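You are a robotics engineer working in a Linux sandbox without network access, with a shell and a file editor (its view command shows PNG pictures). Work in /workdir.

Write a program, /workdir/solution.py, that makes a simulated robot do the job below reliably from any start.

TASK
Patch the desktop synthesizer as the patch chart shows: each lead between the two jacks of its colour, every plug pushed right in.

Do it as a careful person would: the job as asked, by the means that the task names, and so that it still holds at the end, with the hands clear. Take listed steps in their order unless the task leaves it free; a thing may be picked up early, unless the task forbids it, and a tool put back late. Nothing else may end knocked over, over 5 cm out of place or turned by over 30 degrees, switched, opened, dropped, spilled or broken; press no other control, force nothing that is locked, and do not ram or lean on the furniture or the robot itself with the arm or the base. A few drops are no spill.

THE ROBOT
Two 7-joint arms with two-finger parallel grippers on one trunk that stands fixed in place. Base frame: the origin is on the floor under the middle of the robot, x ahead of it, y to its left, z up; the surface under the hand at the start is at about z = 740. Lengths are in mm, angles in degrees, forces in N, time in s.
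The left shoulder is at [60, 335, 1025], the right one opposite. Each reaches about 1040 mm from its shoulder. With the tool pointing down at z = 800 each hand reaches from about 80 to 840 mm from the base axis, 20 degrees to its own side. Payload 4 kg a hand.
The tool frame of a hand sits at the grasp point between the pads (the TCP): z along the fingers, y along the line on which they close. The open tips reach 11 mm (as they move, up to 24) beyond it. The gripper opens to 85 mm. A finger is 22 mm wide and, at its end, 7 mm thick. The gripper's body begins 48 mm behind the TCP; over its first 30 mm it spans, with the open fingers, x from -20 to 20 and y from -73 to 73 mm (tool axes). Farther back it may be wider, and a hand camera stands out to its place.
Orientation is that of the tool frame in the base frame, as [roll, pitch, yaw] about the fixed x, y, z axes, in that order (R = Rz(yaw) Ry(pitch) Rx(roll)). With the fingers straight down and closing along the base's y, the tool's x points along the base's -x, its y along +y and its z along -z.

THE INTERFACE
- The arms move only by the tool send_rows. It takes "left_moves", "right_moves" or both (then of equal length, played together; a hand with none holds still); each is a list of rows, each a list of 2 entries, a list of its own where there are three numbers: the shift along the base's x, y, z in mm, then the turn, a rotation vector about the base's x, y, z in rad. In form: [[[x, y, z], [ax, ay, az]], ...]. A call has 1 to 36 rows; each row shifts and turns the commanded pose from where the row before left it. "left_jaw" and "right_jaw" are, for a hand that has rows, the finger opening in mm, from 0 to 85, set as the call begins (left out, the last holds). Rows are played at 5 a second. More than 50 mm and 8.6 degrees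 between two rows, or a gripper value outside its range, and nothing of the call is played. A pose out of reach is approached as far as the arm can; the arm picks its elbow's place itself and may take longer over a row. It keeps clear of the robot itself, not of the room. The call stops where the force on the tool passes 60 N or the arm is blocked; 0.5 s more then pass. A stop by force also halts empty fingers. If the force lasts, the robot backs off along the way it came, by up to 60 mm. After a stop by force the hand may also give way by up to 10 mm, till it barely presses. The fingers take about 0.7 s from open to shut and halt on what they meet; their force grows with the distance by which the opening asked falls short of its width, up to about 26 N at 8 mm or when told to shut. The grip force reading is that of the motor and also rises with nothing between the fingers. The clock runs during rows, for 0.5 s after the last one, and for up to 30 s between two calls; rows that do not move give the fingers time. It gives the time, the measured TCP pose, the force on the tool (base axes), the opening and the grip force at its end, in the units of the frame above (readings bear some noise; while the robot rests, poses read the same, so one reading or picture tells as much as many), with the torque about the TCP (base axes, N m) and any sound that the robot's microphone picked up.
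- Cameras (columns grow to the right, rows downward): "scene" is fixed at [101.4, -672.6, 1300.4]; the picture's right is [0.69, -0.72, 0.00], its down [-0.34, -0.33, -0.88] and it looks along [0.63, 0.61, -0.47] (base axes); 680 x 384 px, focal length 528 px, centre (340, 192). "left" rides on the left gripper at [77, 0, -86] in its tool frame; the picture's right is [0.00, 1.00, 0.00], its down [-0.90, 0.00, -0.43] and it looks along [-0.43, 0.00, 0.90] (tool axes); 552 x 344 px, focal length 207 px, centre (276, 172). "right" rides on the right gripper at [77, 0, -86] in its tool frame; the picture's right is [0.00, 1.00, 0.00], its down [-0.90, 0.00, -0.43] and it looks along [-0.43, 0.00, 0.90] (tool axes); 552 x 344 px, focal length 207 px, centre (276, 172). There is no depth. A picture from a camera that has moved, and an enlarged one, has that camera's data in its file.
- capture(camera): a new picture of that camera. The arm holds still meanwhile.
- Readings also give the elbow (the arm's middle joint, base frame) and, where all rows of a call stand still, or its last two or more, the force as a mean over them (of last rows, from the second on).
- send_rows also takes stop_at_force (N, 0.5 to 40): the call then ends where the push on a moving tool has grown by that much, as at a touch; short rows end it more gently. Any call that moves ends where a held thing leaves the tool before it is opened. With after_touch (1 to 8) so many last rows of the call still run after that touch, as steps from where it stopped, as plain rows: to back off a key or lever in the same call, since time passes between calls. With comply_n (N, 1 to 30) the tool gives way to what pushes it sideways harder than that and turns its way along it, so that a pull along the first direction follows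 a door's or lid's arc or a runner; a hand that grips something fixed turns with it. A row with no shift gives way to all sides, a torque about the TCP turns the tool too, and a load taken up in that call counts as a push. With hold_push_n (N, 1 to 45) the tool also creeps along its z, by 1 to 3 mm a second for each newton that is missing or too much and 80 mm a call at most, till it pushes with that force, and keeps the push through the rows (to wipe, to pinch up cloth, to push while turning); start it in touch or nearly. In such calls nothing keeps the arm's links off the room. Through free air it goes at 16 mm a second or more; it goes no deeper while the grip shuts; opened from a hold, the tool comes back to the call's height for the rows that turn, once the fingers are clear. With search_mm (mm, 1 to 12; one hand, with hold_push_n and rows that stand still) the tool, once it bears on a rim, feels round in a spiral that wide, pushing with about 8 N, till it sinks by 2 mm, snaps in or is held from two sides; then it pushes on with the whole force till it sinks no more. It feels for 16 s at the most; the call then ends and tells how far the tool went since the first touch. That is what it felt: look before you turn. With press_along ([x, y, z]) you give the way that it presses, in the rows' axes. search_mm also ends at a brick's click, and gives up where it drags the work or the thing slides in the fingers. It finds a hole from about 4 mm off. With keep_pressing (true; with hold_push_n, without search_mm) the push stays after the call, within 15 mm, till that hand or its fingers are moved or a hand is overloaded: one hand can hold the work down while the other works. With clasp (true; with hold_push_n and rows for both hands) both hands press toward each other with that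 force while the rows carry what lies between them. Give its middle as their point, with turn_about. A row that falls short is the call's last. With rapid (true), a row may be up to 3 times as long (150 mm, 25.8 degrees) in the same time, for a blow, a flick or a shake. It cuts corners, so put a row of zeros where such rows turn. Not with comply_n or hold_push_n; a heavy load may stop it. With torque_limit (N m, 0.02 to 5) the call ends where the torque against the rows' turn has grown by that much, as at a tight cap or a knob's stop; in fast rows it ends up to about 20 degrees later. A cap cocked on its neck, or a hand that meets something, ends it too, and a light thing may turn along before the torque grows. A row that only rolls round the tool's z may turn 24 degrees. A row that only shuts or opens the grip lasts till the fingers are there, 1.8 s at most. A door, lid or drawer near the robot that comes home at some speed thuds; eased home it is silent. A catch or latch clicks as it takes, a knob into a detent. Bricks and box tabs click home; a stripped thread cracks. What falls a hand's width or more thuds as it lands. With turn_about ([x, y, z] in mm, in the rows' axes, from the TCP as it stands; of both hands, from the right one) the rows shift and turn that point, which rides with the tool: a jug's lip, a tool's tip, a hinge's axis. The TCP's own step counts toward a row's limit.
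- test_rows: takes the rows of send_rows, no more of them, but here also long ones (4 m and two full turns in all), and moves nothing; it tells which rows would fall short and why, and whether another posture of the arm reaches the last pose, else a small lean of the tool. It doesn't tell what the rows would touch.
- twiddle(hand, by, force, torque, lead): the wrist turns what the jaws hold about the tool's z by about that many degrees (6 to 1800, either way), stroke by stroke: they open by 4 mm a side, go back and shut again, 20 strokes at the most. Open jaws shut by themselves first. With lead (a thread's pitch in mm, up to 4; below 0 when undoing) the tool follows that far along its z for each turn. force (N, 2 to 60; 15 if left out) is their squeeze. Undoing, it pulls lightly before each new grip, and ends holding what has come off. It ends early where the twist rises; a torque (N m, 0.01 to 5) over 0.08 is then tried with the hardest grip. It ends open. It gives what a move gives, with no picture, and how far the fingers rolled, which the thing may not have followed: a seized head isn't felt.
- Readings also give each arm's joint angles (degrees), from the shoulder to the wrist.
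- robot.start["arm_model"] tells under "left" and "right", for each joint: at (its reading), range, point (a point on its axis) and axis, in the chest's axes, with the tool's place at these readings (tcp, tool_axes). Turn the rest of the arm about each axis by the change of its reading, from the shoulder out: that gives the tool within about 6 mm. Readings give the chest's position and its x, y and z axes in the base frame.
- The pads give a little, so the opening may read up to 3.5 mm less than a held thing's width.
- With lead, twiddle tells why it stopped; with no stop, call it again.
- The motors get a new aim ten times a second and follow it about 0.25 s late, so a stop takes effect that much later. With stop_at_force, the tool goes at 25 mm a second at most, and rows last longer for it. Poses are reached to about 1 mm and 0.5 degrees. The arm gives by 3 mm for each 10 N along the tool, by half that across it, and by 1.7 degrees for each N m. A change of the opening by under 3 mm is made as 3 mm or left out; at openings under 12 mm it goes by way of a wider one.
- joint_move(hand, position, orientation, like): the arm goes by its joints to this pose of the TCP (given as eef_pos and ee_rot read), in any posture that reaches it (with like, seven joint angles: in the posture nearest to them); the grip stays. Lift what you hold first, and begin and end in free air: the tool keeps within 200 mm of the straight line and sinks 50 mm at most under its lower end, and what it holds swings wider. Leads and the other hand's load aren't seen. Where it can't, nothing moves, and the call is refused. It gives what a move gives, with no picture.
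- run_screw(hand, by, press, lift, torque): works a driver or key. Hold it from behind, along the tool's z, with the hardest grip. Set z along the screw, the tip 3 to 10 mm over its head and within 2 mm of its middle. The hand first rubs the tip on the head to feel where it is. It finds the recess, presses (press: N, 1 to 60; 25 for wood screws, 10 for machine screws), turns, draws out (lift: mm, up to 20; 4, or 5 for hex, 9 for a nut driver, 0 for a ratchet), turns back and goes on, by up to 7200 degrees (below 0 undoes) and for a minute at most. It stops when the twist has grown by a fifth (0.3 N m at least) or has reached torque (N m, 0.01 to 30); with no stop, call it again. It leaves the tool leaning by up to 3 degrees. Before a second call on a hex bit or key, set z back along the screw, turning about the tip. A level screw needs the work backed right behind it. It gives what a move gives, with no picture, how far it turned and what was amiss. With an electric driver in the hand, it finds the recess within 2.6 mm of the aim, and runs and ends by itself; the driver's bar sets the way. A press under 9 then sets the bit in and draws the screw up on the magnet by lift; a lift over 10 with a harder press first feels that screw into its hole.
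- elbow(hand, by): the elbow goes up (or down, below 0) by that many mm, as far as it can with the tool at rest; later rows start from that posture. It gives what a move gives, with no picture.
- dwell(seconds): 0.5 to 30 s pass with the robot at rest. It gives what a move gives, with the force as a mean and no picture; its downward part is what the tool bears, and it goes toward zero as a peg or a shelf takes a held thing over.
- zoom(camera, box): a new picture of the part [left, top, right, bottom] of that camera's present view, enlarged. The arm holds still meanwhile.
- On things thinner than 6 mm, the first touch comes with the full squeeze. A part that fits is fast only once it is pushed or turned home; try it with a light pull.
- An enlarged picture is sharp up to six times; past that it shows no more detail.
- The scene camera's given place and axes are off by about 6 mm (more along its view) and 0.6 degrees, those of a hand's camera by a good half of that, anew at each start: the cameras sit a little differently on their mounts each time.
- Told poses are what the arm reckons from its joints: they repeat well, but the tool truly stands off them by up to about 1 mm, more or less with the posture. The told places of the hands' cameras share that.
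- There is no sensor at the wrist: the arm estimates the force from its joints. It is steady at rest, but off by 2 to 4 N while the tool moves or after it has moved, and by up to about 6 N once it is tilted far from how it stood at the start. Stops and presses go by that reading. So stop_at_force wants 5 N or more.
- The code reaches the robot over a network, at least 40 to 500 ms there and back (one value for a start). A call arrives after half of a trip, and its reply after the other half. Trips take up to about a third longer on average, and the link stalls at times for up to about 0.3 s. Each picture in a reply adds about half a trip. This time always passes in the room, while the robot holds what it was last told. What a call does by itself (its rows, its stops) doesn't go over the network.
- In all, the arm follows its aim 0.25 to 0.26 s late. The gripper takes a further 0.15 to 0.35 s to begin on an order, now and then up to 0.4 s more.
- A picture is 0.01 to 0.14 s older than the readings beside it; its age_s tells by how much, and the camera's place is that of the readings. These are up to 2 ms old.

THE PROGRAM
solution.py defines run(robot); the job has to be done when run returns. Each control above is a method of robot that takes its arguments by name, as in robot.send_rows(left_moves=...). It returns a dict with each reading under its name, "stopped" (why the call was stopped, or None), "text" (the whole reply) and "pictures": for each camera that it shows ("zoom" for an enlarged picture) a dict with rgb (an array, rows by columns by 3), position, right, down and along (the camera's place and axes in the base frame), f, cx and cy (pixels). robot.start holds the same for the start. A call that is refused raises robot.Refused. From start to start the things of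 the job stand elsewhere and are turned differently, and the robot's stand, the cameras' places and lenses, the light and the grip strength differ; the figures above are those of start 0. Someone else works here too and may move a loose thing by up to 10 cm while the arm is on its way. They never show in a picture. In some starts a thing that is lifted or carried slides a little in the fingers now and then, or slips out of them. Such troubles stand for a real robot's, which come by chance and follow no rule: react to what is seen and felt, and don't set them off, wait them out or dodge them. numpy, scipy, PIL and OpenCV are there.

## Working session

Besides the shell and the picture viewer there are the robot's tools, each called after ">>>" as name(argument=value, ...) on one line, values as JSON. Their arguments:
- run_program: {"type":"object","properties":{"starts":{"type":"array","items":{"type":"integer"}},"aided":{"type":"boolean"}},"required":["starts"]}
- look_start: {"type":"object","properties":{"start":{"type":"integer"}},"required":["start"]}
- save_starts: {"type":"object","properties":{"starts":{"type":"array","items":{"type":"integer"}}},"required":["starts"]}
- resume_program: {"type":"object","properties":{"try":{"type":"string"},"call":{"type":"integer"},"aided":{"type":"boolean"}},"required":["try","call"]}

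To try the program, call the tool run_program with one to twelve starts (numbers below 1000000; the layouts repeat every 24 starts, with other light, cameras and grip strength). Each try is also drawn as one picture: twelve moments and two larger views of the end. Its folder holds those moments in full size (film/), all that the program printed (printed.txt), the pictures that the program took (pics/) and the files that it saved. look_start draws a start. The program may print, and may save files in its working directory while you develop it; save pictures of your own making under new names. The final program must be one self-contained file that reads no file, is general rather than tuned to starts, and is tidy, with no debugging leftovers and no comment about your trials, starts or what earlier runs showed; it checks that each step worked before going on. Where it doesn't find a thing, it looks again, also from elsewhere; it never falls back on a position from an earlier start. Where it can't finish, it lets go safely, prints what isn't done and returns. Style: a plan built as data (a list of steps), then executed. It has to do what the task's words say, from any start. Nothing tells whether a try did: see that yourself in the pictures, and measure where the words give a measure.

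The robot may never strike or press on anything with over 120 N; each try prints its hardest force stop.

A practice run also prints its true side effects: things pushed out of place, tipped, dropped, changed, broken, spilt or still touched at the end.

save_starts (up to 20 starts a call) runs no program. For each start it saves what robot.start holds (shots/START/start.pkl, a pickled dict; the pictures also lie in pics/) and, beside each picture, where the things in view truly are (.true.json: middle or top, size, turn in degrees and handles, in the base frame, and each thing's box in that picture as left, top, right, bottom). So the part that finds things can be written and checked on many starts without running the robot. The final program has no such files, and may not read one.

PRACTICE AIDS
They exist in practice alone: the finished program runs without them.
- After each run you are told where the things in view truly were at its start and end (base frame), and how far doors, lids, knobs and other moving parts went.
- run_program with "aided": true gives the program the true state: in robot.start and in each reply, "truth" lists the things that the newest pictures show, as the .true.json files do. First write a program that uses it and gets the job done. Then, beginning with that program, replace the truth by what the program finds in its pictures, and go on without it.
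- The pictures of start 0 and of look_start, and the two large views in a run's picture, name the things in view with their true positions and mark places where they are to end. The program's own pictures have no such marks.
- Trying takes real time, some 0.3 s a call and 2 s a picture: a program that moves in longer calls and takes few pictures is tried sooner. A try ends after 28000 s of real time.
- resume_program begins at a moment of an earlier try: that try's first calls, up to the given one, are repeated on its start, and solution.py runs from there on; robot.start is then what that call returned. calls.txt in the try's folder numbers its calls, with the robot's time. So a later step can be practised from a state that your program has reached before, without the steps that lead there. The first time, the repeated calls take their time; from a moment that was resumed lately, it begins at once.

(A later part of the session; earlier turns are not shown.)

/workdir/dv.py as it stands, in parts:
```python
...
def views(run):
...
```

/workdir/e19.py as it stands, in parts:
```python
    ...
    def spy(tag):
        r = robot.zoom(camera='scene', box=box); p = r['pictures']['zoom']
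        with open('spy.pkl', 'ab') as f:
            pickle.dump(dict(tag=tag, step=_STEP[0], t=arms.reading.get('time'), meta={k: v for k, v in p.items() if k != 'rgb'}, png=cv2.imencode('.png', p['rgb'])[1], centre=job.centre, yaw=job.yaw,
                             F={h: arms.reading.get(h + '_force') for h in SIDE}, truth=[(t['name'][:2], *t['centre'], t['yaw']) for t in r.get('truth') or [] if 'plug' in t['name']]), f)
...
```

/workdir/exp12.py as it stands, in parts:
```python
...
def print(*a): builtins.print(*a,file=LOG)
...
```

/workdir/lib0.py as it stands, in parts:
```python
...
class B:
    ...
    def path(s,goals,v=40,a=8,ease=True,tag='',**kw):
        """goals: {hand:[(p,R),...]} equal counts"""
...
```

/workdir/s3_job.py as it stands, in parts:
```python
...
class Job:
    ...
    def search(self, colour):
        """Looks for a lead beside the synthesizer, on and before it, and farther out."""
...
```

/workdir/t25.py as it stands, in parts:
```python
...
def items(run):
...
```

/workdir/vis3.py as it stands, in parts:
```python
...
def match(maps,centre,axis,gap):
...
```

```bash
cd /workdir; cat > t38.py <<'EOF'
import cv2,sys,pickle,numpy as np
from scipy import ndimage as N
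np.set_printoptions(precision=2,suppress=True,linewidth=200)
def load(run):
    out=[]
    with open(f'runs/{run}/spy.pkl','rb') as f:
        while True:
            try: out.append(pickle.load(f))
            except EOFError: return out
def proj(j,P):
    d=np.asarray(P,float)-j['position']; z=d@np.array(j['along'])
    return np.stack([j['cx']+j['f']*(d@np.array(j['right']))/z, j['cy']+j['f']*(d@np.array(j['down']))/z],-1)
def img(s): return cv2.imdecode(s['png'],1)
def track(S):
    j=S[0]['meta']; c=S[0]['centre'][:2]; a=np.radians(S[0]['yaw']); ex=np.array([np.cos(a),np.sin(a)]); ey=np.array([-ex[1],ex[0]])
    W=lambda x,y,z:np.r_[c+x*ex+y*ey,z]
    parts=dict(front=((-180,-148),(230,430),750,ex),back=((148,180),(260,430),754,ex),end=((-140,140),(440,470),754,ey),
               loop=((-140,140),(370,425),757,ex),mid=((-140,140),(300,350),757,ex),plug=((-140,140),(225,265),760,ex))
    raw=[N.gaussian_filter(img(s).astype(float),(1.5,1.5,0)) for s in S]
    ims=[im-N.gaussian_filter(im,(6,6,0)) for im in raw]
    gy,gx=np.gradient(ims[0],axis=(0,1))
    out={}
    bad=[N.binary_dilation(N.binary_opening(np.abs(r-raw[0]).max(2)>35,iterations=3),iterations=14) for r in raw]
    for k,(xs,ys,z,e) in parts.items():
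        m=np.zeros(ims[0].shape[:2],np.uint8)
        cv2.fillPoly(m,[proj(j,[W(xs[0],ys[0],z),W(xs[0],ys[1],z),W(xs[1],ys[1],z),W(xs[1],ys[0],z)]).round().astype(np.int32)],1)
        P=W(np.mean(xs),np.mean(ys),z); v=proj(j,P+np.r_[e,0])-proj(j,P)
        G=gx*v[0]+gy*v[1]; r=[]
        for im,b in zip(ims,bad):
            mm=(m>0)&~b; g=G[mm]
            r.append(-(g*(im-ims[0])[mm]).sum()/(g*g).sum() if mm.sum()>0.3*m.sum() else np.nan)
        out[k]=np.array(r)
    return out
if __name__=='__main__':
    S=load(sys.argv[1]); o=track(S); a,b=(int(v) for v in sys.argv[2:4]) if len(sys.argv)>2 else (0,999)
    print(' '*30,*o)
    for i,s in list(enumerate(S))[a:b]:
        h='left' if 'l' in s['tag'].rstrip('*!')[-1:] else 'right'
        F=s['F'][h]
        print(i,s['step'][-9:].ljust(9),s['tag'][-9:].ljust(9),*[('%5.2f'%v[i] if np.isfinite(v[i]) else '    .') for v in o.values()],np.round(F).astype(int) if F is not None else '',*[int(t[4]) for t in sorted(s['truth']) if t[0] in('gr','bl','or','pi') and abs((t[4]+90)%180-90)>5])
EOF
python3 t38.py 049_start98 | awk '{ if ($0 !~ /\.     \.     \.     \.     \.     \./) print }' | cut -c1-110
```

```text
                               front back end loop mid plug
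0 ind_leads start     -0.00 -0.00 -0.00 -0.00 -0.00 -0.00 [-1  1  0]
1 ck yellow pickr      0.00  0.03  0.00 -0.00 -0.00 -0.00 [-1  4  2]
2 ck yellow pickr      0.01  0.00  0.00 -0.00 -0.00  0.01 [-1  2  1]
3 ck yellow pickr      0.00 -0.00 -0.00 -0.00  0.00  0.01 [-3  4  0]
4 ck yellow pickr      0.01  0.01  0.00 -0.00 -0.00  0.00 [1 1 1]
5 dy yellow e_readylr  0.03 -0.00  0.00 -0.04 -0.02 -0.01 [1 2 1]
6  yellow 1 bringlr    0.02  0.00  0.00 -0.01  0.01  0.01 [-1  1  2]
7  yellow 1 ind_holel  0.03  0.05  0.00 -0.01  0.03  0.04 [ 0 -1  0]
8  yellow 1 pushl!     0.03 -0.02 -0.00  0.00  0.04  0.03 [ 1  0 15]
9  yellow 1 pushl      0.02 -0.01  0.00 -0.00  0.03  0.03 [-1  2 -2]
10  yellow 1 loosenl    0.01  0.01 -0.00 -0.01  0.02  0.04 [-4  0 -1]
11  yellow 1 parkl     -0.00  0.00  0.00 -0.02 -0.00  0.02 [-1 -1 -2]
12 yellow 12 bringr    -0.01  0.00 -0.00 -0.02  0.00  0.03 [0 1 1]
13 yellow 12 ind_holer -0.01 -0.02 -0.00 -0.02  0.00  0.02 [-2 -1  7]
14 yellow 12 pushr!    -0.01 -0.00  0.00 -0.02  0.00  0.02 [ 0  2 15]
15 yellow 12 pushr     -0.01 -0.01  0.00 -0.02  0.00  0.01 [-2 -1  6]
16 yellow 12 loosenr   -0.00 -0.03 -0.00 -0.02  0.00  0.01 [0 0 1]
17 yellow 12 parkr     -0.00 -0.01 -0.00 -0.02  0.01  0.02 [-1  1  1]
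18 ck purple pickr      0.00 -0.01  0.00 -0.02  0.01  0.02 [-2  1  0]
19 ck purple pickr     -0.00 -0.02  0.00 -0.02  0.01  0.02 [-2  3  2]
20 ck purple pickr     -0.01 -0.01  0.00 -0.02  0.01  0.02 [-3  2 -1]
21 ck purple pickr     -0.01 -0.02 -0.00 -0.01  0.01  0.02 [-2  0  0]
22 dy purple e_readylr  0.01 -0.02  0.00 -0.05 -0.01  0.00 [-1  1  0]
23  purple 5 bringlr    0.05 -0.01 -0.00 -0.00  0.03  0.02 [0 2 0]
24  purple 5 ind_holel  0.06 -0.02 -0.00 -0.00  0.02  0.03 [-1 -3  0]
25  purple 5 pushl!     0.05  0.00  0.00  0.01  0.04  0.03 [ 1 -3 12]
26  purple 5 pushl      0.05 -0.01 -0.00  0.00  0.03  0.04 [ 1 -3 18]
27  purple 5 pushl      0.05 -0.02  0.00 -0.00 -0.00  0.06 [ 0 -1 -2]
28  purple 5 loosenl    0.05 -0.03  0.00  0.02 -0.05  0.06 [-2  0 -2]
29  purple 5 parkl     -0.01 -0.02  0.01 -0.00 -0.06  0.05 [0 0 0]
30 purple 19 bringr    -0.01  0.01  0.00  0.00 -0.06  0.06 [-1  3  1]
31 purple 19 ind_holer -0.02 -0.01 -0.00  0.00 -0.06  0.08 [-2  2  0]
32 purple 19 pushr!    -0.00 -0.01  0.01  0.00 -0.06  0.06 [ 1  2 10]
33 purple 19 pushr     -0.01 -0.00  0.01 -0.00 -0.06  0.05 [ 0  1 15]
34 purple 19 pushr     -0.01 -0.00  0.00 -0.00 -0.06  0.05 [-2  0  1]
35 purple 19 loosenr   -0.00 -0.02  0.00  0.00 -0.05  0.05 [-1  2  0]
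36 purple 19 parkr     -0.01 -0.02  0.00 -0.00 -0.06  0.05 [ 1  0 -1]
37 pick red  pickr     -0.01  0.00  0.00 -0.00 -0.06  0.05 [-1  4  0]
38 pick red  pickr     -0.01 -0.00  0.01  0.00 -0.06  0.05 [-2  2 -1]
39 pick red  pickr     -0.01 -0.01  0.00  0.00 -0.05  0.07 [-3  1 -1]
40 pick red  pickr     -0.01 -0.01  0.00  0.00 -0.06  0.06 [-2  1  1]
41 ready red e_readylr  0.01 -0.02  0.00 -0.02 -0.08  0.05 [1 1 0]
42 _in red 2 bringlr    0.01  0.02  0.01  0.01 -0.05  0.09 [-1  2  0]
43 _in red 2 ind_holel  0.02 -0.00  0.01  0.01 -0.04  0.08 [-1 -1  0]
44 _in red 2 pushl!     0.02  0.01  0.00  0.02 -0.03  0.05 [ 0 -1 15]
45 _in red 2 pushl      0.03 -0.00  0.00  0.02 -0.03  0.06 [ 1 -3 -3]
46 _in red 2 loosenl    0.02 -0.02  0.00  0.01 -0.04  0.07 [-2 -4 -2]
47 _in red 2 parkl     -0.02 -0.02  0.00  0.00 -0.05  0.07 [-1 -2 -1]
48 in red 16 bringr    -0.01 -0.03  0.00 -0.00 -0.05  0.06 [-1  4  0]
49 in red 16 ind_holer -0.01 -0.01  0.01  0.00 -0.05  0.07 [-3  0  7]
50 in red 16 pushr!    -0.01 -0.03  0.01 -0.00 -0.02  0.08 [-1  3 18]
51 in red 16 pushr     -0.03 -0.02  0.01  0.05     .     . [-2  2  7] 43 162
52 in red 16 loosenr    0.05 -0.04  0.01     .     .     . [0 2 1] 39 10 60
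53 in red 16 parkr      0.00     .  0.04     .     .     . [-1  0  1] -117 -114 138 -9 165
54 ick white pickr      0.00 -0.00  0.05     .     .     . [-2  2  1] 64 75 74 74 -18 76
55 ick white pickr      0.00     .  0.05     .     .     . [-2  2 -1] -90 -173 -110 57 -42 121
56 ick white pickr      0.01     .     .     .     .     . [-2  3  1] -76 -89 -110 57 -21 89
57 ick white pickr     -0.00 -0.39  0.03     .     .     . [-1  1  0] -85 -167 -110 57 -36 -33
58 ady white e_readylr  0.01  0.38  0.05     .     .     . [-1  1  0] 85 -131 -165 -18 94 28
59 n white 3 bringrl   -0.04  0.18  0.05     .     .     . [-4 -2 -2] -77 -133 -144 136 107 59
60 n white 3 ind_holer -0.04  0.23  0.05     .     .     . [1 3 8] -73 -148 -102 122 58 76
61 n white 3 pushr!    -0.04  0.02  0.06     .     .     . [ 2  5 17] -78 -119 120 152 90 78
62 n white 3 pushr     -0.04  0.25  0.03     .     .     . [0 3 8] -87 -126 108 120 90 78
63 n white 3 loosenr   -0.04  0.24  0.00     .     .     . [0 2 2] -79 -119 57 113 90 78
64 n white 3 parkr     -0.04 -0.00  0.05     .     .     . [0 2 0] -65 -117 57 97 90 78
65  white 10 bringl    -0.00 -0.30  0.03     .     .     . [-2 -1 -1] -75 -115 46 90 90 78
66  white 10 ind_holel  0.00 -0.29  0.04     .     .     . [-2 -2 -1] -78 131 33 81 90 78
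67  white 10 pushl!    -0.01 -0.40  0.01     .     .     . [ 1 -1 13] -86 42 43 70 90 78
68  white 10 pushl     -0.01 -0.05  0.11     .     .     . [ 0  0 19] -126 -57 42 58 90 78
69  white 10 pushl     -0.02 -0.11  0.12     .     .     . [ 0 -3  0] -106 -56 42 58 90 78
70  white 10 loosenl   -0.01 -0.14  0.09     .     .     . [-2 -1  0] -100 -117 42 58 90 78
71  white 10 parkl     -0.01 -0.04  0.07     .     .     . [ 1 -3  1] -86 68 42 58 90 78
```

```bash
cd /workdir; cat > t39.py <<'EOF'
from t38 import *
S=load(sys.argv[1]); pairs=[tuple(map(int,a.split('-'))) for a in sys.argv[2:]]
T=[]
for p in pairs:
    if len(p)==1: t=img(S[p[0]])[...,::-1]
    else:
        a,b=(N.gaussian_filter(img(S[i]).astype(float),(1,1,0)) for i in p)
        t=np.clip(128+5*(b-a),0,255).astype(np.uint8)[...,::-1]
    t=cv2.resize(np.ascontiguousarray(t),None,fx=520/t.shape[1],fy=520/t.shape[1],interpolation=cv2.INTER_AREA)
    cv2.putText(t,'-'.join(map(str,p)),(5,18),0,0.6,(0,255,255),2); T.append(t)
while len(T)%3: T.append(T[0]*0)
cv2.imwrite('v/a.png',np.vstack([np.hstack(T[i:i+3]) for i in range(0,len(T),3)]))
EOF
python3 t39.py 049_start98 0-25 25-26 26-27 27-28 28-49 49-50 50-51 51 52
```

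```text
(no output)
```

View /workdir/v/a.png

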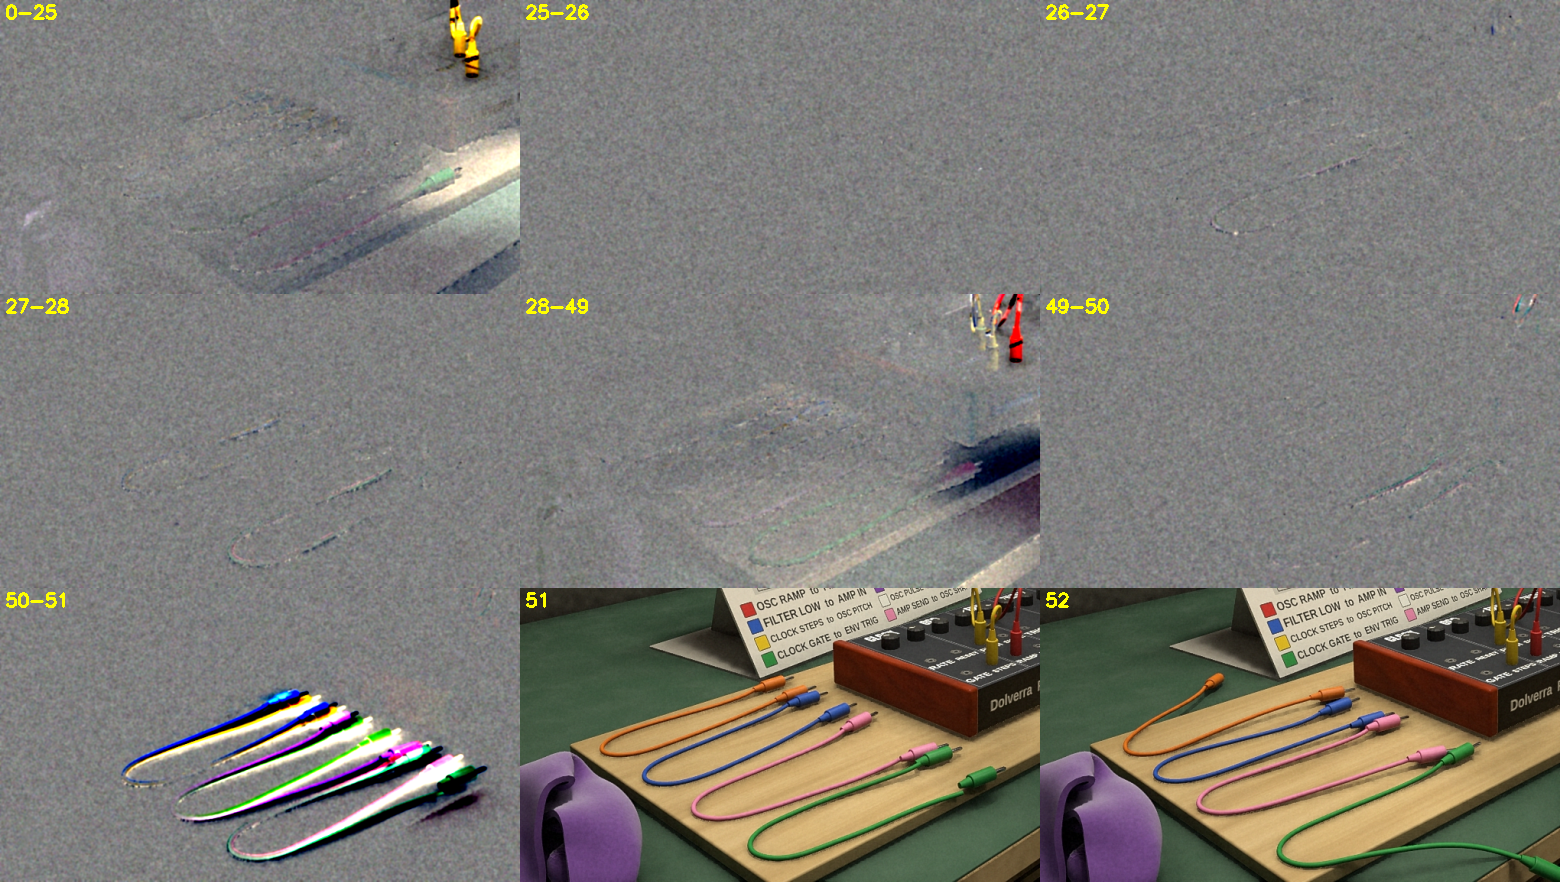

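```bash
cd /workdir; cat > t40.py <<'EOF'
from t38 import *
def twitches(S):
    j=S[0]['meta']; c=S[0]['centre'][:2]; a=np.radians(S[0]['yaw']); ex=np.array([np.cos(a),np.sin(a)]); ey=np.array([-ex[1],ex[0]])
    W=lambda x,y,z:np.r_[c+x*ex+y*ey,z]
    raw=[N.gaussian_filter(img(s).astype(np.float32),(1.2,1.2,0)) for s in S]
    L=[np.log(r+12) for r in raw]
    ims=[im-N.gaussian_filter(im,(4,4,0)) for im in L]
    bad=[N.binary_dilation(N.binary_opening(np.abs(r-raw[0]).max(2)>45,iterations=6),iterations=14) for r in raw]
    masks={}
    for k,x in enumerate((-114,-38,38,114)):
        for s in (-1,1):
            for y in (225,280,335,390):
                m=np.zeros(ims[0].shape[:2],np.uint8)
                cv2.fillPoly(m,[proj(j,[W(x+s*1,y,757),W(x+s*1,y+55,757),W(x+s*37,y+55,757),W(x+s*37,y,757)]).round().astype(np.int32)],1)
                P=W(x,y,757); masks[k,s,y]=(m>0,proj(j,P+np.r_[ex,0])-proj(j,P))
    R=[]
    for i in range(1,len(S)):
        gy,gx=np.gradient((ims[i]+ims[i-1])/2,axis=(0,1)); d=ims[i]-ims[i-1]; b=bad[i]|bad[i-1]; r=np.zeros(4)
        for (k,s,y),(m,v) in masks.items():
            if (m&b).sum()>0.2*m.sum(): continue
            g=(gx*v[0]+gy*v[1])[m&~b]
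            r[k]=max(r[k],abs((g*d[m&~b]).sum()/(g*g).sum()))
        R.append((r,b.mean()))
    return R
if __name__=='__main__':
  for run in sys.argv[1:]:
    S=load(run); R=twitches(S); print(run,len(S),'median',np.median([r for r,_ in R]).round(3))
    n=0
    for i,(r,b) in enumerate(R,1):
        s=S[i]
        if r.max()>0.13 and n<14:
            n+=1;h='left' if 'l' in s['tag'].rstrip('*!')[-1:] else 'right'
            print('  ',i,s['step'][-9:].ljust(9),s['tag'][-9:].ljust(9),r,np.round(S[i-1]['F'][h]).astype(int),np.round(s['F'][h]).astype(int))
EOF
python3 t40.py 049_start98 049_start122 049_start146 049_start143 049_start124 049_start126
```

```text
049_start98 72 median 0.043
   6  yellow 1 bringlr   [0.05 0.04 0.07 0.14] [1 2 1] [-1  1  2]
   27  purple 5 pushl     [0.03 0.14 0.04 0.06] [ 1 -3 18] [ 0 -1 -2]
   28  purple 5 loosenl   [0.2  0.07 0.16 0.03] [ 0 -1 -2] [-2  0 -2]
   50 in red 16 pushr!    [0.24 0.04 0.02 0.03] [-3  0  7] [-1  3 18]
   51 in red 16 pushr     [2.37 2.72 1.59 0.06] [-1  3 18] [-2  2  7]
   52 in red 16 loosenr   [1.43 0.75 0.   0.41] [-2  2  7] [0 2 1]
   53 in red 16 parkr     [1.59 0.78 0.06 0.4 ] [0 2 1] [-1  0  1]
   54 ick white pickr     [0.13 0.17 1.63 0.09] [-1  0  1] [-2  2  1]
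   55 ick white pickr     [0.07 0.13 1.93 0.12] [-2  2  1] [-2  2 -1]
   56 ick white pickr     [0.18 0.14 1.94 3.65] [-2  2 -1] [-2  3  1]
   57 ick white pickr     [0.22 0.6  0.98 0.34] [-2  3  1] [-1  1  0]
   58 ady white e_readylr [0.2  0.56 0.83 0.3 ] [-1  1  0] [-1  1  0]
   59 n white 3 bringrl   [0.07 0.18 0.07 0.62] [-2 -1 -1] [-4 -2 -2]
   60 n white 3 ind_holer [0.09 0.25 0.17 0.46] [0 2 1] [1 3 8]
049_start122 91 median 0.019
   22 yellow 12 pushr     [0.02 0.21 0.43 0.02] [0 0 0] [-1 -1 11]
   24 yellow 12 pushr     [0.02 0.01 0.02 0.21] [-2 -2 12] [-1 -2 15]
   25 yellow 12 pushr     [0.02 0.02 0.18 0.03] [-1 -2 15] [-2 -2 18]
   26 yellow 12 pushr     [0.2  0.01 0.06 0.04] [-2 -2 18] [ 0 -2  1]
   49 purple 19 pushr!    [0.02 0.17 0.05 0.02] [-2 -1  6] [ 2 -2 16]
   60 _in red 2 pushl!    [0.15 0.01 0.04 0.02] [-1 -1  2] [ 2 -1 16]
   61 _in red 2 pushl     [0.01 0.26 0.03 0.05] [ 2 -1 16] [ 2 -1 -1]
   66 in red 16 pushr     [0.02 0.01 0.17 0.03] [ 1  0 -1] [ 2  1 13]
049_start146 78 median 0.013
   60 ick white pickr     [0.01 0.01 0.01 0.17] [ 1  3 -4] [ 1  1 -3]
   76  white 10 loosenl   [0.03 0.02 3.72 0.15] [ 0 -3 -3] [-3  0 -1]
049_start143 83 median 0.01
   5 dy yellow e_readylr [0.08 0.17 0.03 0.06] [0 2 2] [-1  2  2]
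   6  yellow 1 bringlr   [0.01 0.28 0.04 0.04] [-1  2  2] [-1  2  1]
   10  yellow 1 pushl     [0.01 0.03 0.01 1.22] [ 2  0 17] [0 1 2]
   12  yellow 1 parkl     [0.05 0.59 0.01 0.04] [2 0 1] [ 1 -4  0]
   13 yellow 12 bringr    [0.01 0.04 0.   0.79] [0 2 1] [1 3 2]
   32 dy purple e_readylr [0.02 0.17 0.03 0.12] [-1  2  2] [-1  0  3]
   38  purple 5 loosenl   [0.01 0.   0.01 0.68] [ 1 -7 10] [ 1 -2  0]
   39  purple 5 parkl     [0.05 0.13 1.39 0.  ] [ 1 -2  0] [ 1 -2  0]
   51 ready red e_readylr [0.03 0.17 0.04 0.1 ] [0 2 2] [0 2 2]
   55 _in red 2 pushl     [0.02 0.02 0.02 0.24] [ 4 -5 15] [ 2 -4  0]
   56 _in red 2 loosenl   [0.01 0.14 0.   2.68] [ 2 -4  0] [ 1 -1  0]
   57 _in red 2 parkl     [0.05 0.18 0.01 0.55] [ 1 -1  0] [ 0 -3 -1]
   58 in red 16 bringr    [0.01 0.01 0.01 0.51] [1 2 1] [0 2 3]
   69 ady white e_readylr [0.02 0.17 0.03 0.04] [1 3 3] [-2  0  3]
049_start124 77 median 0.016
   6  yellow 1 bringlr   [0.07 0.   0.16 0.12] [-2  2  0] [0 3 0]
   7  yellow 1 ind_holel [0.01 0.   0.03 0.92] [-3 -3  0] [ 0 -4  1]
   8  yellow 1 pushl!    [0.01 0.   0.15 1.  ] [ 0 -4  1] [ 3 -2 18]
   9  yellow 1 pushl     [0.03 0.   0.1  2.44] [ 3 -2 18] [ 2 -1 -2]
   10  yellow 1 loosenl   [0.02 0.   0.06 0.27] [ 2 -1 -2] [-1 -2 -1]
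   11  yellow 1 parkl     [0.03 0.   0.19 0.21] [-1 -2 -1] [-1 -3 -1]
   12 yellow 12 bringr    [0.01 0.   0.02 0.24] [-1  2  0] [-1  2  0]
   13 yellow 12 ind_holer [0.01 0.   0.01 0.22] [-1  2  0] [0 3 1]
   14 yellow 12 pushr     [0.   0.59 0.23 0.39] [0 3 1] [ 2  6 10]
   15 yellow 12 pushr     [0.   0.82 0.1  3.21] [ 2  6 10] [ 2  4 12]
   16 yellow 12 pushr     [0.   0.82 0.01 1.43] [ 2  4 12] [ 1  5 16]
   17 yellow 12 pushr     [0.   1.16 0.03 1.37] [ 1  5 16] [ 2  5 19]
   18 yellow 12 pushr     [0.   1.55 0.03 3.05] [ 2  5 19] [-1  3 -3]
   19 yellow 12 loosenr   [0.43 2.13 1.17 1.54] [-1  3 -3] [0 2 0]
049_start126 81 median 0.024
   7  yellow 1 ind_holel [0.01 0.02 0.01 0.34] [1 0 3] [2 2 3]
   8  yellow 1 nd_holel* [0.03 0.1  0.   0.21] [2 2 3] [ 2 -5 12]
   9  yellow 1 pushl     [0.04 0.03 0.02 0.33] [ 2 -5 12] [ 4 -6 29]
   10  yellow 1 pushl     [0.04 0.02 0.06 1.38] [ 4 -6 29] [ 4 -6  9]
   11  yellow 1 loosenl   [0.02 0.03 0.01 0.45] [ 4 -6  9] [0 0 0]
   12  yellow 1 regripl   [0.02 0.03 0.05 0.95] [0 0 0] [ 0 -3  2]
   13  yellow 1 regripl   [0.02 0.04 0.02 0.6 ] [ 0 -3  2] [-1 -3  1]
   14  yellow 1 pushl!    [0.03 0.04 0.04 0.34] [-1 -3  1] [-3 -5 14]
   15  yellow 1 pushl     [0.02 0.05 0.12 0.95] [-3 -5 14] [-1 -4  3]
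   16  yellow 1 loosenl   [0.02 0.02 0.09 0.65] [-1 -4  3] [2 2 2]
   31  purple 5 bringlr   [0.04 0.1  0.02 0.14] [1 0 0] [1 0 2]
   52 _in red 2 pushl!    [0.03 0.03 0.   0.34] [0 0 2] [ 3 -2 14]
   53 _in red 2 pushl     [0.02 0.01 0.   0.48] [ 3 -2 14] [ 2 -3  1]
   56 in red 16 bringr    [0.03 0.02 0.16 0.07] [ 0 -1  1] [ 1 -1  3]
```

```bash
cd /workdir; for s in 122 146; do grep -E "^   t" runs/047_start$s/log.txt | head -9 | awk '{ printf "%.1f/%.1f  ", $2-t, $4-r; t=$2; r=$4 }'; echo; done; python3 - <<'EOF'
import re
for s in (98,122,146):
    t=r=0; out=[]; step=''; pics=0
    for l in open(f'runs/049_start{s}/log.txt'):
        if l.startswith('====='): out.append('\n'+l[6:].strip()+':')
        if l.startswith('  pic'): pics+=1
        m=re.match(r'\s+(?:unwind )?t ([\d.]+) R ([\d.]+)',l)
        if m:
            a,b=float(m[1]),float(m[2])
            if a>t: out.append(f'{a-t:.1f}/{b-r:.0f}'+'p'*pics); pics=0
            t,r=a,b
    txt=' '.join(out).split('\n')
    print(s); print('\n'.join(x[:200] for x in txt[5:20] if 'plug_in' in x or 'pick' in x))
EOF
```

```text
1.7/1.7  0.0/0.0  4.4/7.4  2.6/2.5  4.3/7.0  1.2/3.1  6.7/15.3  1.4/5.5  5.3/12.7  
1.7/1.8  0.0/0.0  3.5/6.8  2.4/3.0  3.5/5.7  1.0/2.5  6.1/14.8  1.2/3.3  4.7/12.3  
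98
pick yellow: 6.5/5 2.9/4p 3.3/5 7.1/11 
plug_in yellow 1: 3.5/10pp 3.6/10p 4.2/10 1.5/4 1.4/4 1.9/4p 5.7/5 1.9/2 
plug_in yellow 12: 3.1/7 3.8/11p 4.1/11 1.5/5 1.9/5 1.9/6p 5.8/7 2.8/2 
pick purple: 6.1/5 2.8/4p 2.7/5 6.6/13 
plug_in purple 5: 3.8/11pp 3.7/11p 4.1/10 1.7/8 1.5/5 1.5/5 1.8/4p 5.8/6 2.3/3 
plug_in purple 19: 2.8/8 3.9/12p 4.1/13 1.7/5 1.4/7 1.5/4 1.9/3p 5.7/6 2.0/3 
pick red: 6.1/6 2.9/5p 3.4/7 7.4/16 
plug_in red 2: 3.6/13pp 3.9/17p 4.1/14 1.5/7 1.8/4 1.8/4p 5.7/10 1.9/3 
plug_in red 16: 2.8/10 3.8/16p 4.1/14 1.5/9 2.0/14 1.9/14p 6.5/43 3.2/27 
122
pick yellow: 7.2/6 3.6/4p 3.7/6 7.6/12 
plug_in yellow 1: 4.5/9pp 4.5/14p 4.6/10 2.0/6 2.1/4 2.5/4p 6.0/6 2.0/3 
plug_in yellow 12: 3.6/7 4.6/12p 4.6/11 2.2/6 2.3/6 2.1/6 2.1/7 2.2/6 2.2/6p 2.0/7 3.8/11 2.1/8 2.4/9 2.3/9 1.9/8 2.0/9 2.6/10p 5.8/10 3.3/3 
pick purple: 6.7/6 3.6/5p 3.1/6 7.0/13 
plug_in purple 5: 5.0/14pp 3.9/14p 9.6/27 4.5/16 2.1/7 2.0/7 2.5/8p 2.3/7p 2.0/6 4.4/14 2.7/9 3.2/8 2.6/6p 5.9/9 2.5/3 
plug_in purple 19: 3.5/10 4.8/17p 4.4/12 2.0/7 2.3/6 2.6/4p 5.9/6 2.2/2 
pick red: 6.9/7 3.7/6p 3.6/7 7.1/17 
plug_in red 2: 5.3/13pp 4.5/18p 4.7/15 1.8/7 2.7/7 2.5/6p 5.9/12 2.1/5 
plug_in red 16: 3.4/7 4.3/17p 4.6/18 2.1/8 2.1/10 1.9/8 2.7/11 2.6/12p 6.1/11 2.7/3 
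146
pick yellow: 6.2/5 2.7/4p 2.4/5 6.1/10 
plug_in yellow 1: 3.2/7pp 3.4/9p 4.0/8 1.5/6 1.3/5 1.3/4 1.6/3p 5.7/5 1.8/3 
plug_in yellow 12: 3.0/7 3.5/11p 3.9/11 1.5/5 1.4/5 2.2/7 1.6/6p 5.8/7 3.0/3 
pick purple: 6.1/5 2.7/4p 2.5/5 6.4/10 
plug_in purple 5: 3.6/13pp 3.3/12p 4.0/11 1.5/6 1.4/5 1.3/4 1.6/4p 5.6/9 2.2/4 
plug_in purple 19: 2.9/8 4.0/11p 3.9/10 1.5/4 1.6/5 1.3/4 1.8/4 1.6/3p 5.6/4 2.0/2 
pick red: 5.9/6 2.7/5p 2.7/8 6.4/14 
plug_in red 2: 3.1/13pp 3.7/16p 3.9/15 1.4/6 1.8/7 1.6/4p 5.7/11 1.8/4 
plug_in red 16: 3.5/14 3.8/20p 4.0/18 1.5/8 1.5/6 1.3/7 2.1/8 1.7/8p 5.6/8 2.4/3 
```

```bash
cd /workdir; cat > t41.py <<'EOF'
import glob,pickle,numpy as np,os,re
for d in sorted(glob.glob('runs/0[234]*_start*')):
    if not os.path.exists(d+'/views.pkl') or not os.path.exists(d+'/log.txt'): continue
    log=open(d+'/log.txt').read()
    steps=re.findall(r'^===== (.*)$',log,re.M)
    n=sum(s.startswith('plug_in') for s in steps)
    if n<3: continue
    first={}; picked=set(); ev=None; last={}
    with open(d+'/views.pkl','rb') as f:
        while not ev:
            try: v=pickle.load(f)
            except Exception: break
            st=v.get('step','')
            if st.startswith(('catch','make','plug')): picked.add(st.split()[1])
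            for t in v.get('truth') or []:
                c=t['name'].split()[0]
                if 'plug' not in t['name'] or c in picked: continue
                p=np.array(t['centre']); old=first.setdefault(c,[])
                dd=min([np.linalg.norm(p-q) for q in old],default=99)
                if dd>10:
                    if len(old)<2 and abs(p[2]-760)<1 and (not old or abs(dd-38)<2): old.append(p)
                    else: ev=(st,c,last.get(c))
                else: last[c]=st
    th=re.search(r'THUD',log)
    thud=re.findall(r'^===== (.*)$',log[:th.start()],re.M)[-1] if th else None
    if ev or thud:
        k=lambda s: sum(x.startswith('plug_in') for x in steps[:steps.index(s)+1]) if s in steps else -1
        print(d[5:],n,'ev',ev and (ev[1],'ok@',k(ev[2]),'bad@',k(ev[0]),ev[0]),'thud',thud and (k(thud),thud))
    else: print(d[5:],n,'-',end='; ')
EOF
python3 t41.py | sed 's/_start/\//g'
```

```text
026/10 16 -; 026/27 16 -; 026/61 16 -; 026/8 8 ev ('orange', 'ok@', 0, 'bad@', 0, 'pick yellow') thud None
027/0 14 ev ('green', 'ok@', 12, 'bad@', 12, 'catch white') thud None
027/10 12 ev ('red', 'ok@', 6, 'bad@', 6, 'catch blue') thud (6, 'catch blue')
027/17 16 -; 027/22 16 -; 027/27 16 -; 027/5 16 -; 027/61 16 -; 029/100 17 -; 029/101 16 -; 029/102 8 ev ('orange', 'ok@', 8, 'bad@', 8, 'plug_in white 10') thud (8, 'plug_in white 10')
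029/103 16 -; 029/105 16 -; 029/106 16 -; 029/96 17 -; 029/97 16 -; 029/98 10 ev ('green', 'ok@', 8, 'bad@', 8, 'catch orange') thud (8, 'pick orange')
029/99 16 -; 036/122 8 ev ('orange', 'ok@', 5, 'bad@', 5, 'plug_in red 2') thud (5, 'plug_in red 2')
036/124 16 -; 036/126 8 ev ('orange', 'ok@', 6, 'bad@', 6, 'catch white') thud (6, 'catch white')
036/128 16 -; 036/131 16 -; 036/132 16 -; 036/133 16 -; 036/134 16 -; 036/135 16 -; 036/143 10 ev ('orange', 'ok@', 10, 'bad@', 10, 'plug_in green 14') thud (10, 'pick orange')
036/146 16 -; 037/122 6 -; 037/124 6 -; 037/126 6 -; 049/122 8 -; 049/124 8 -; 049/126 8 -; 049/143 8 -; 049/146 8 -; 049/98 8 ev ('orange', 'ok@', 6, 'bad@', 6, 'plug_in red 16') thud (6, 'plug_in red 16')
```

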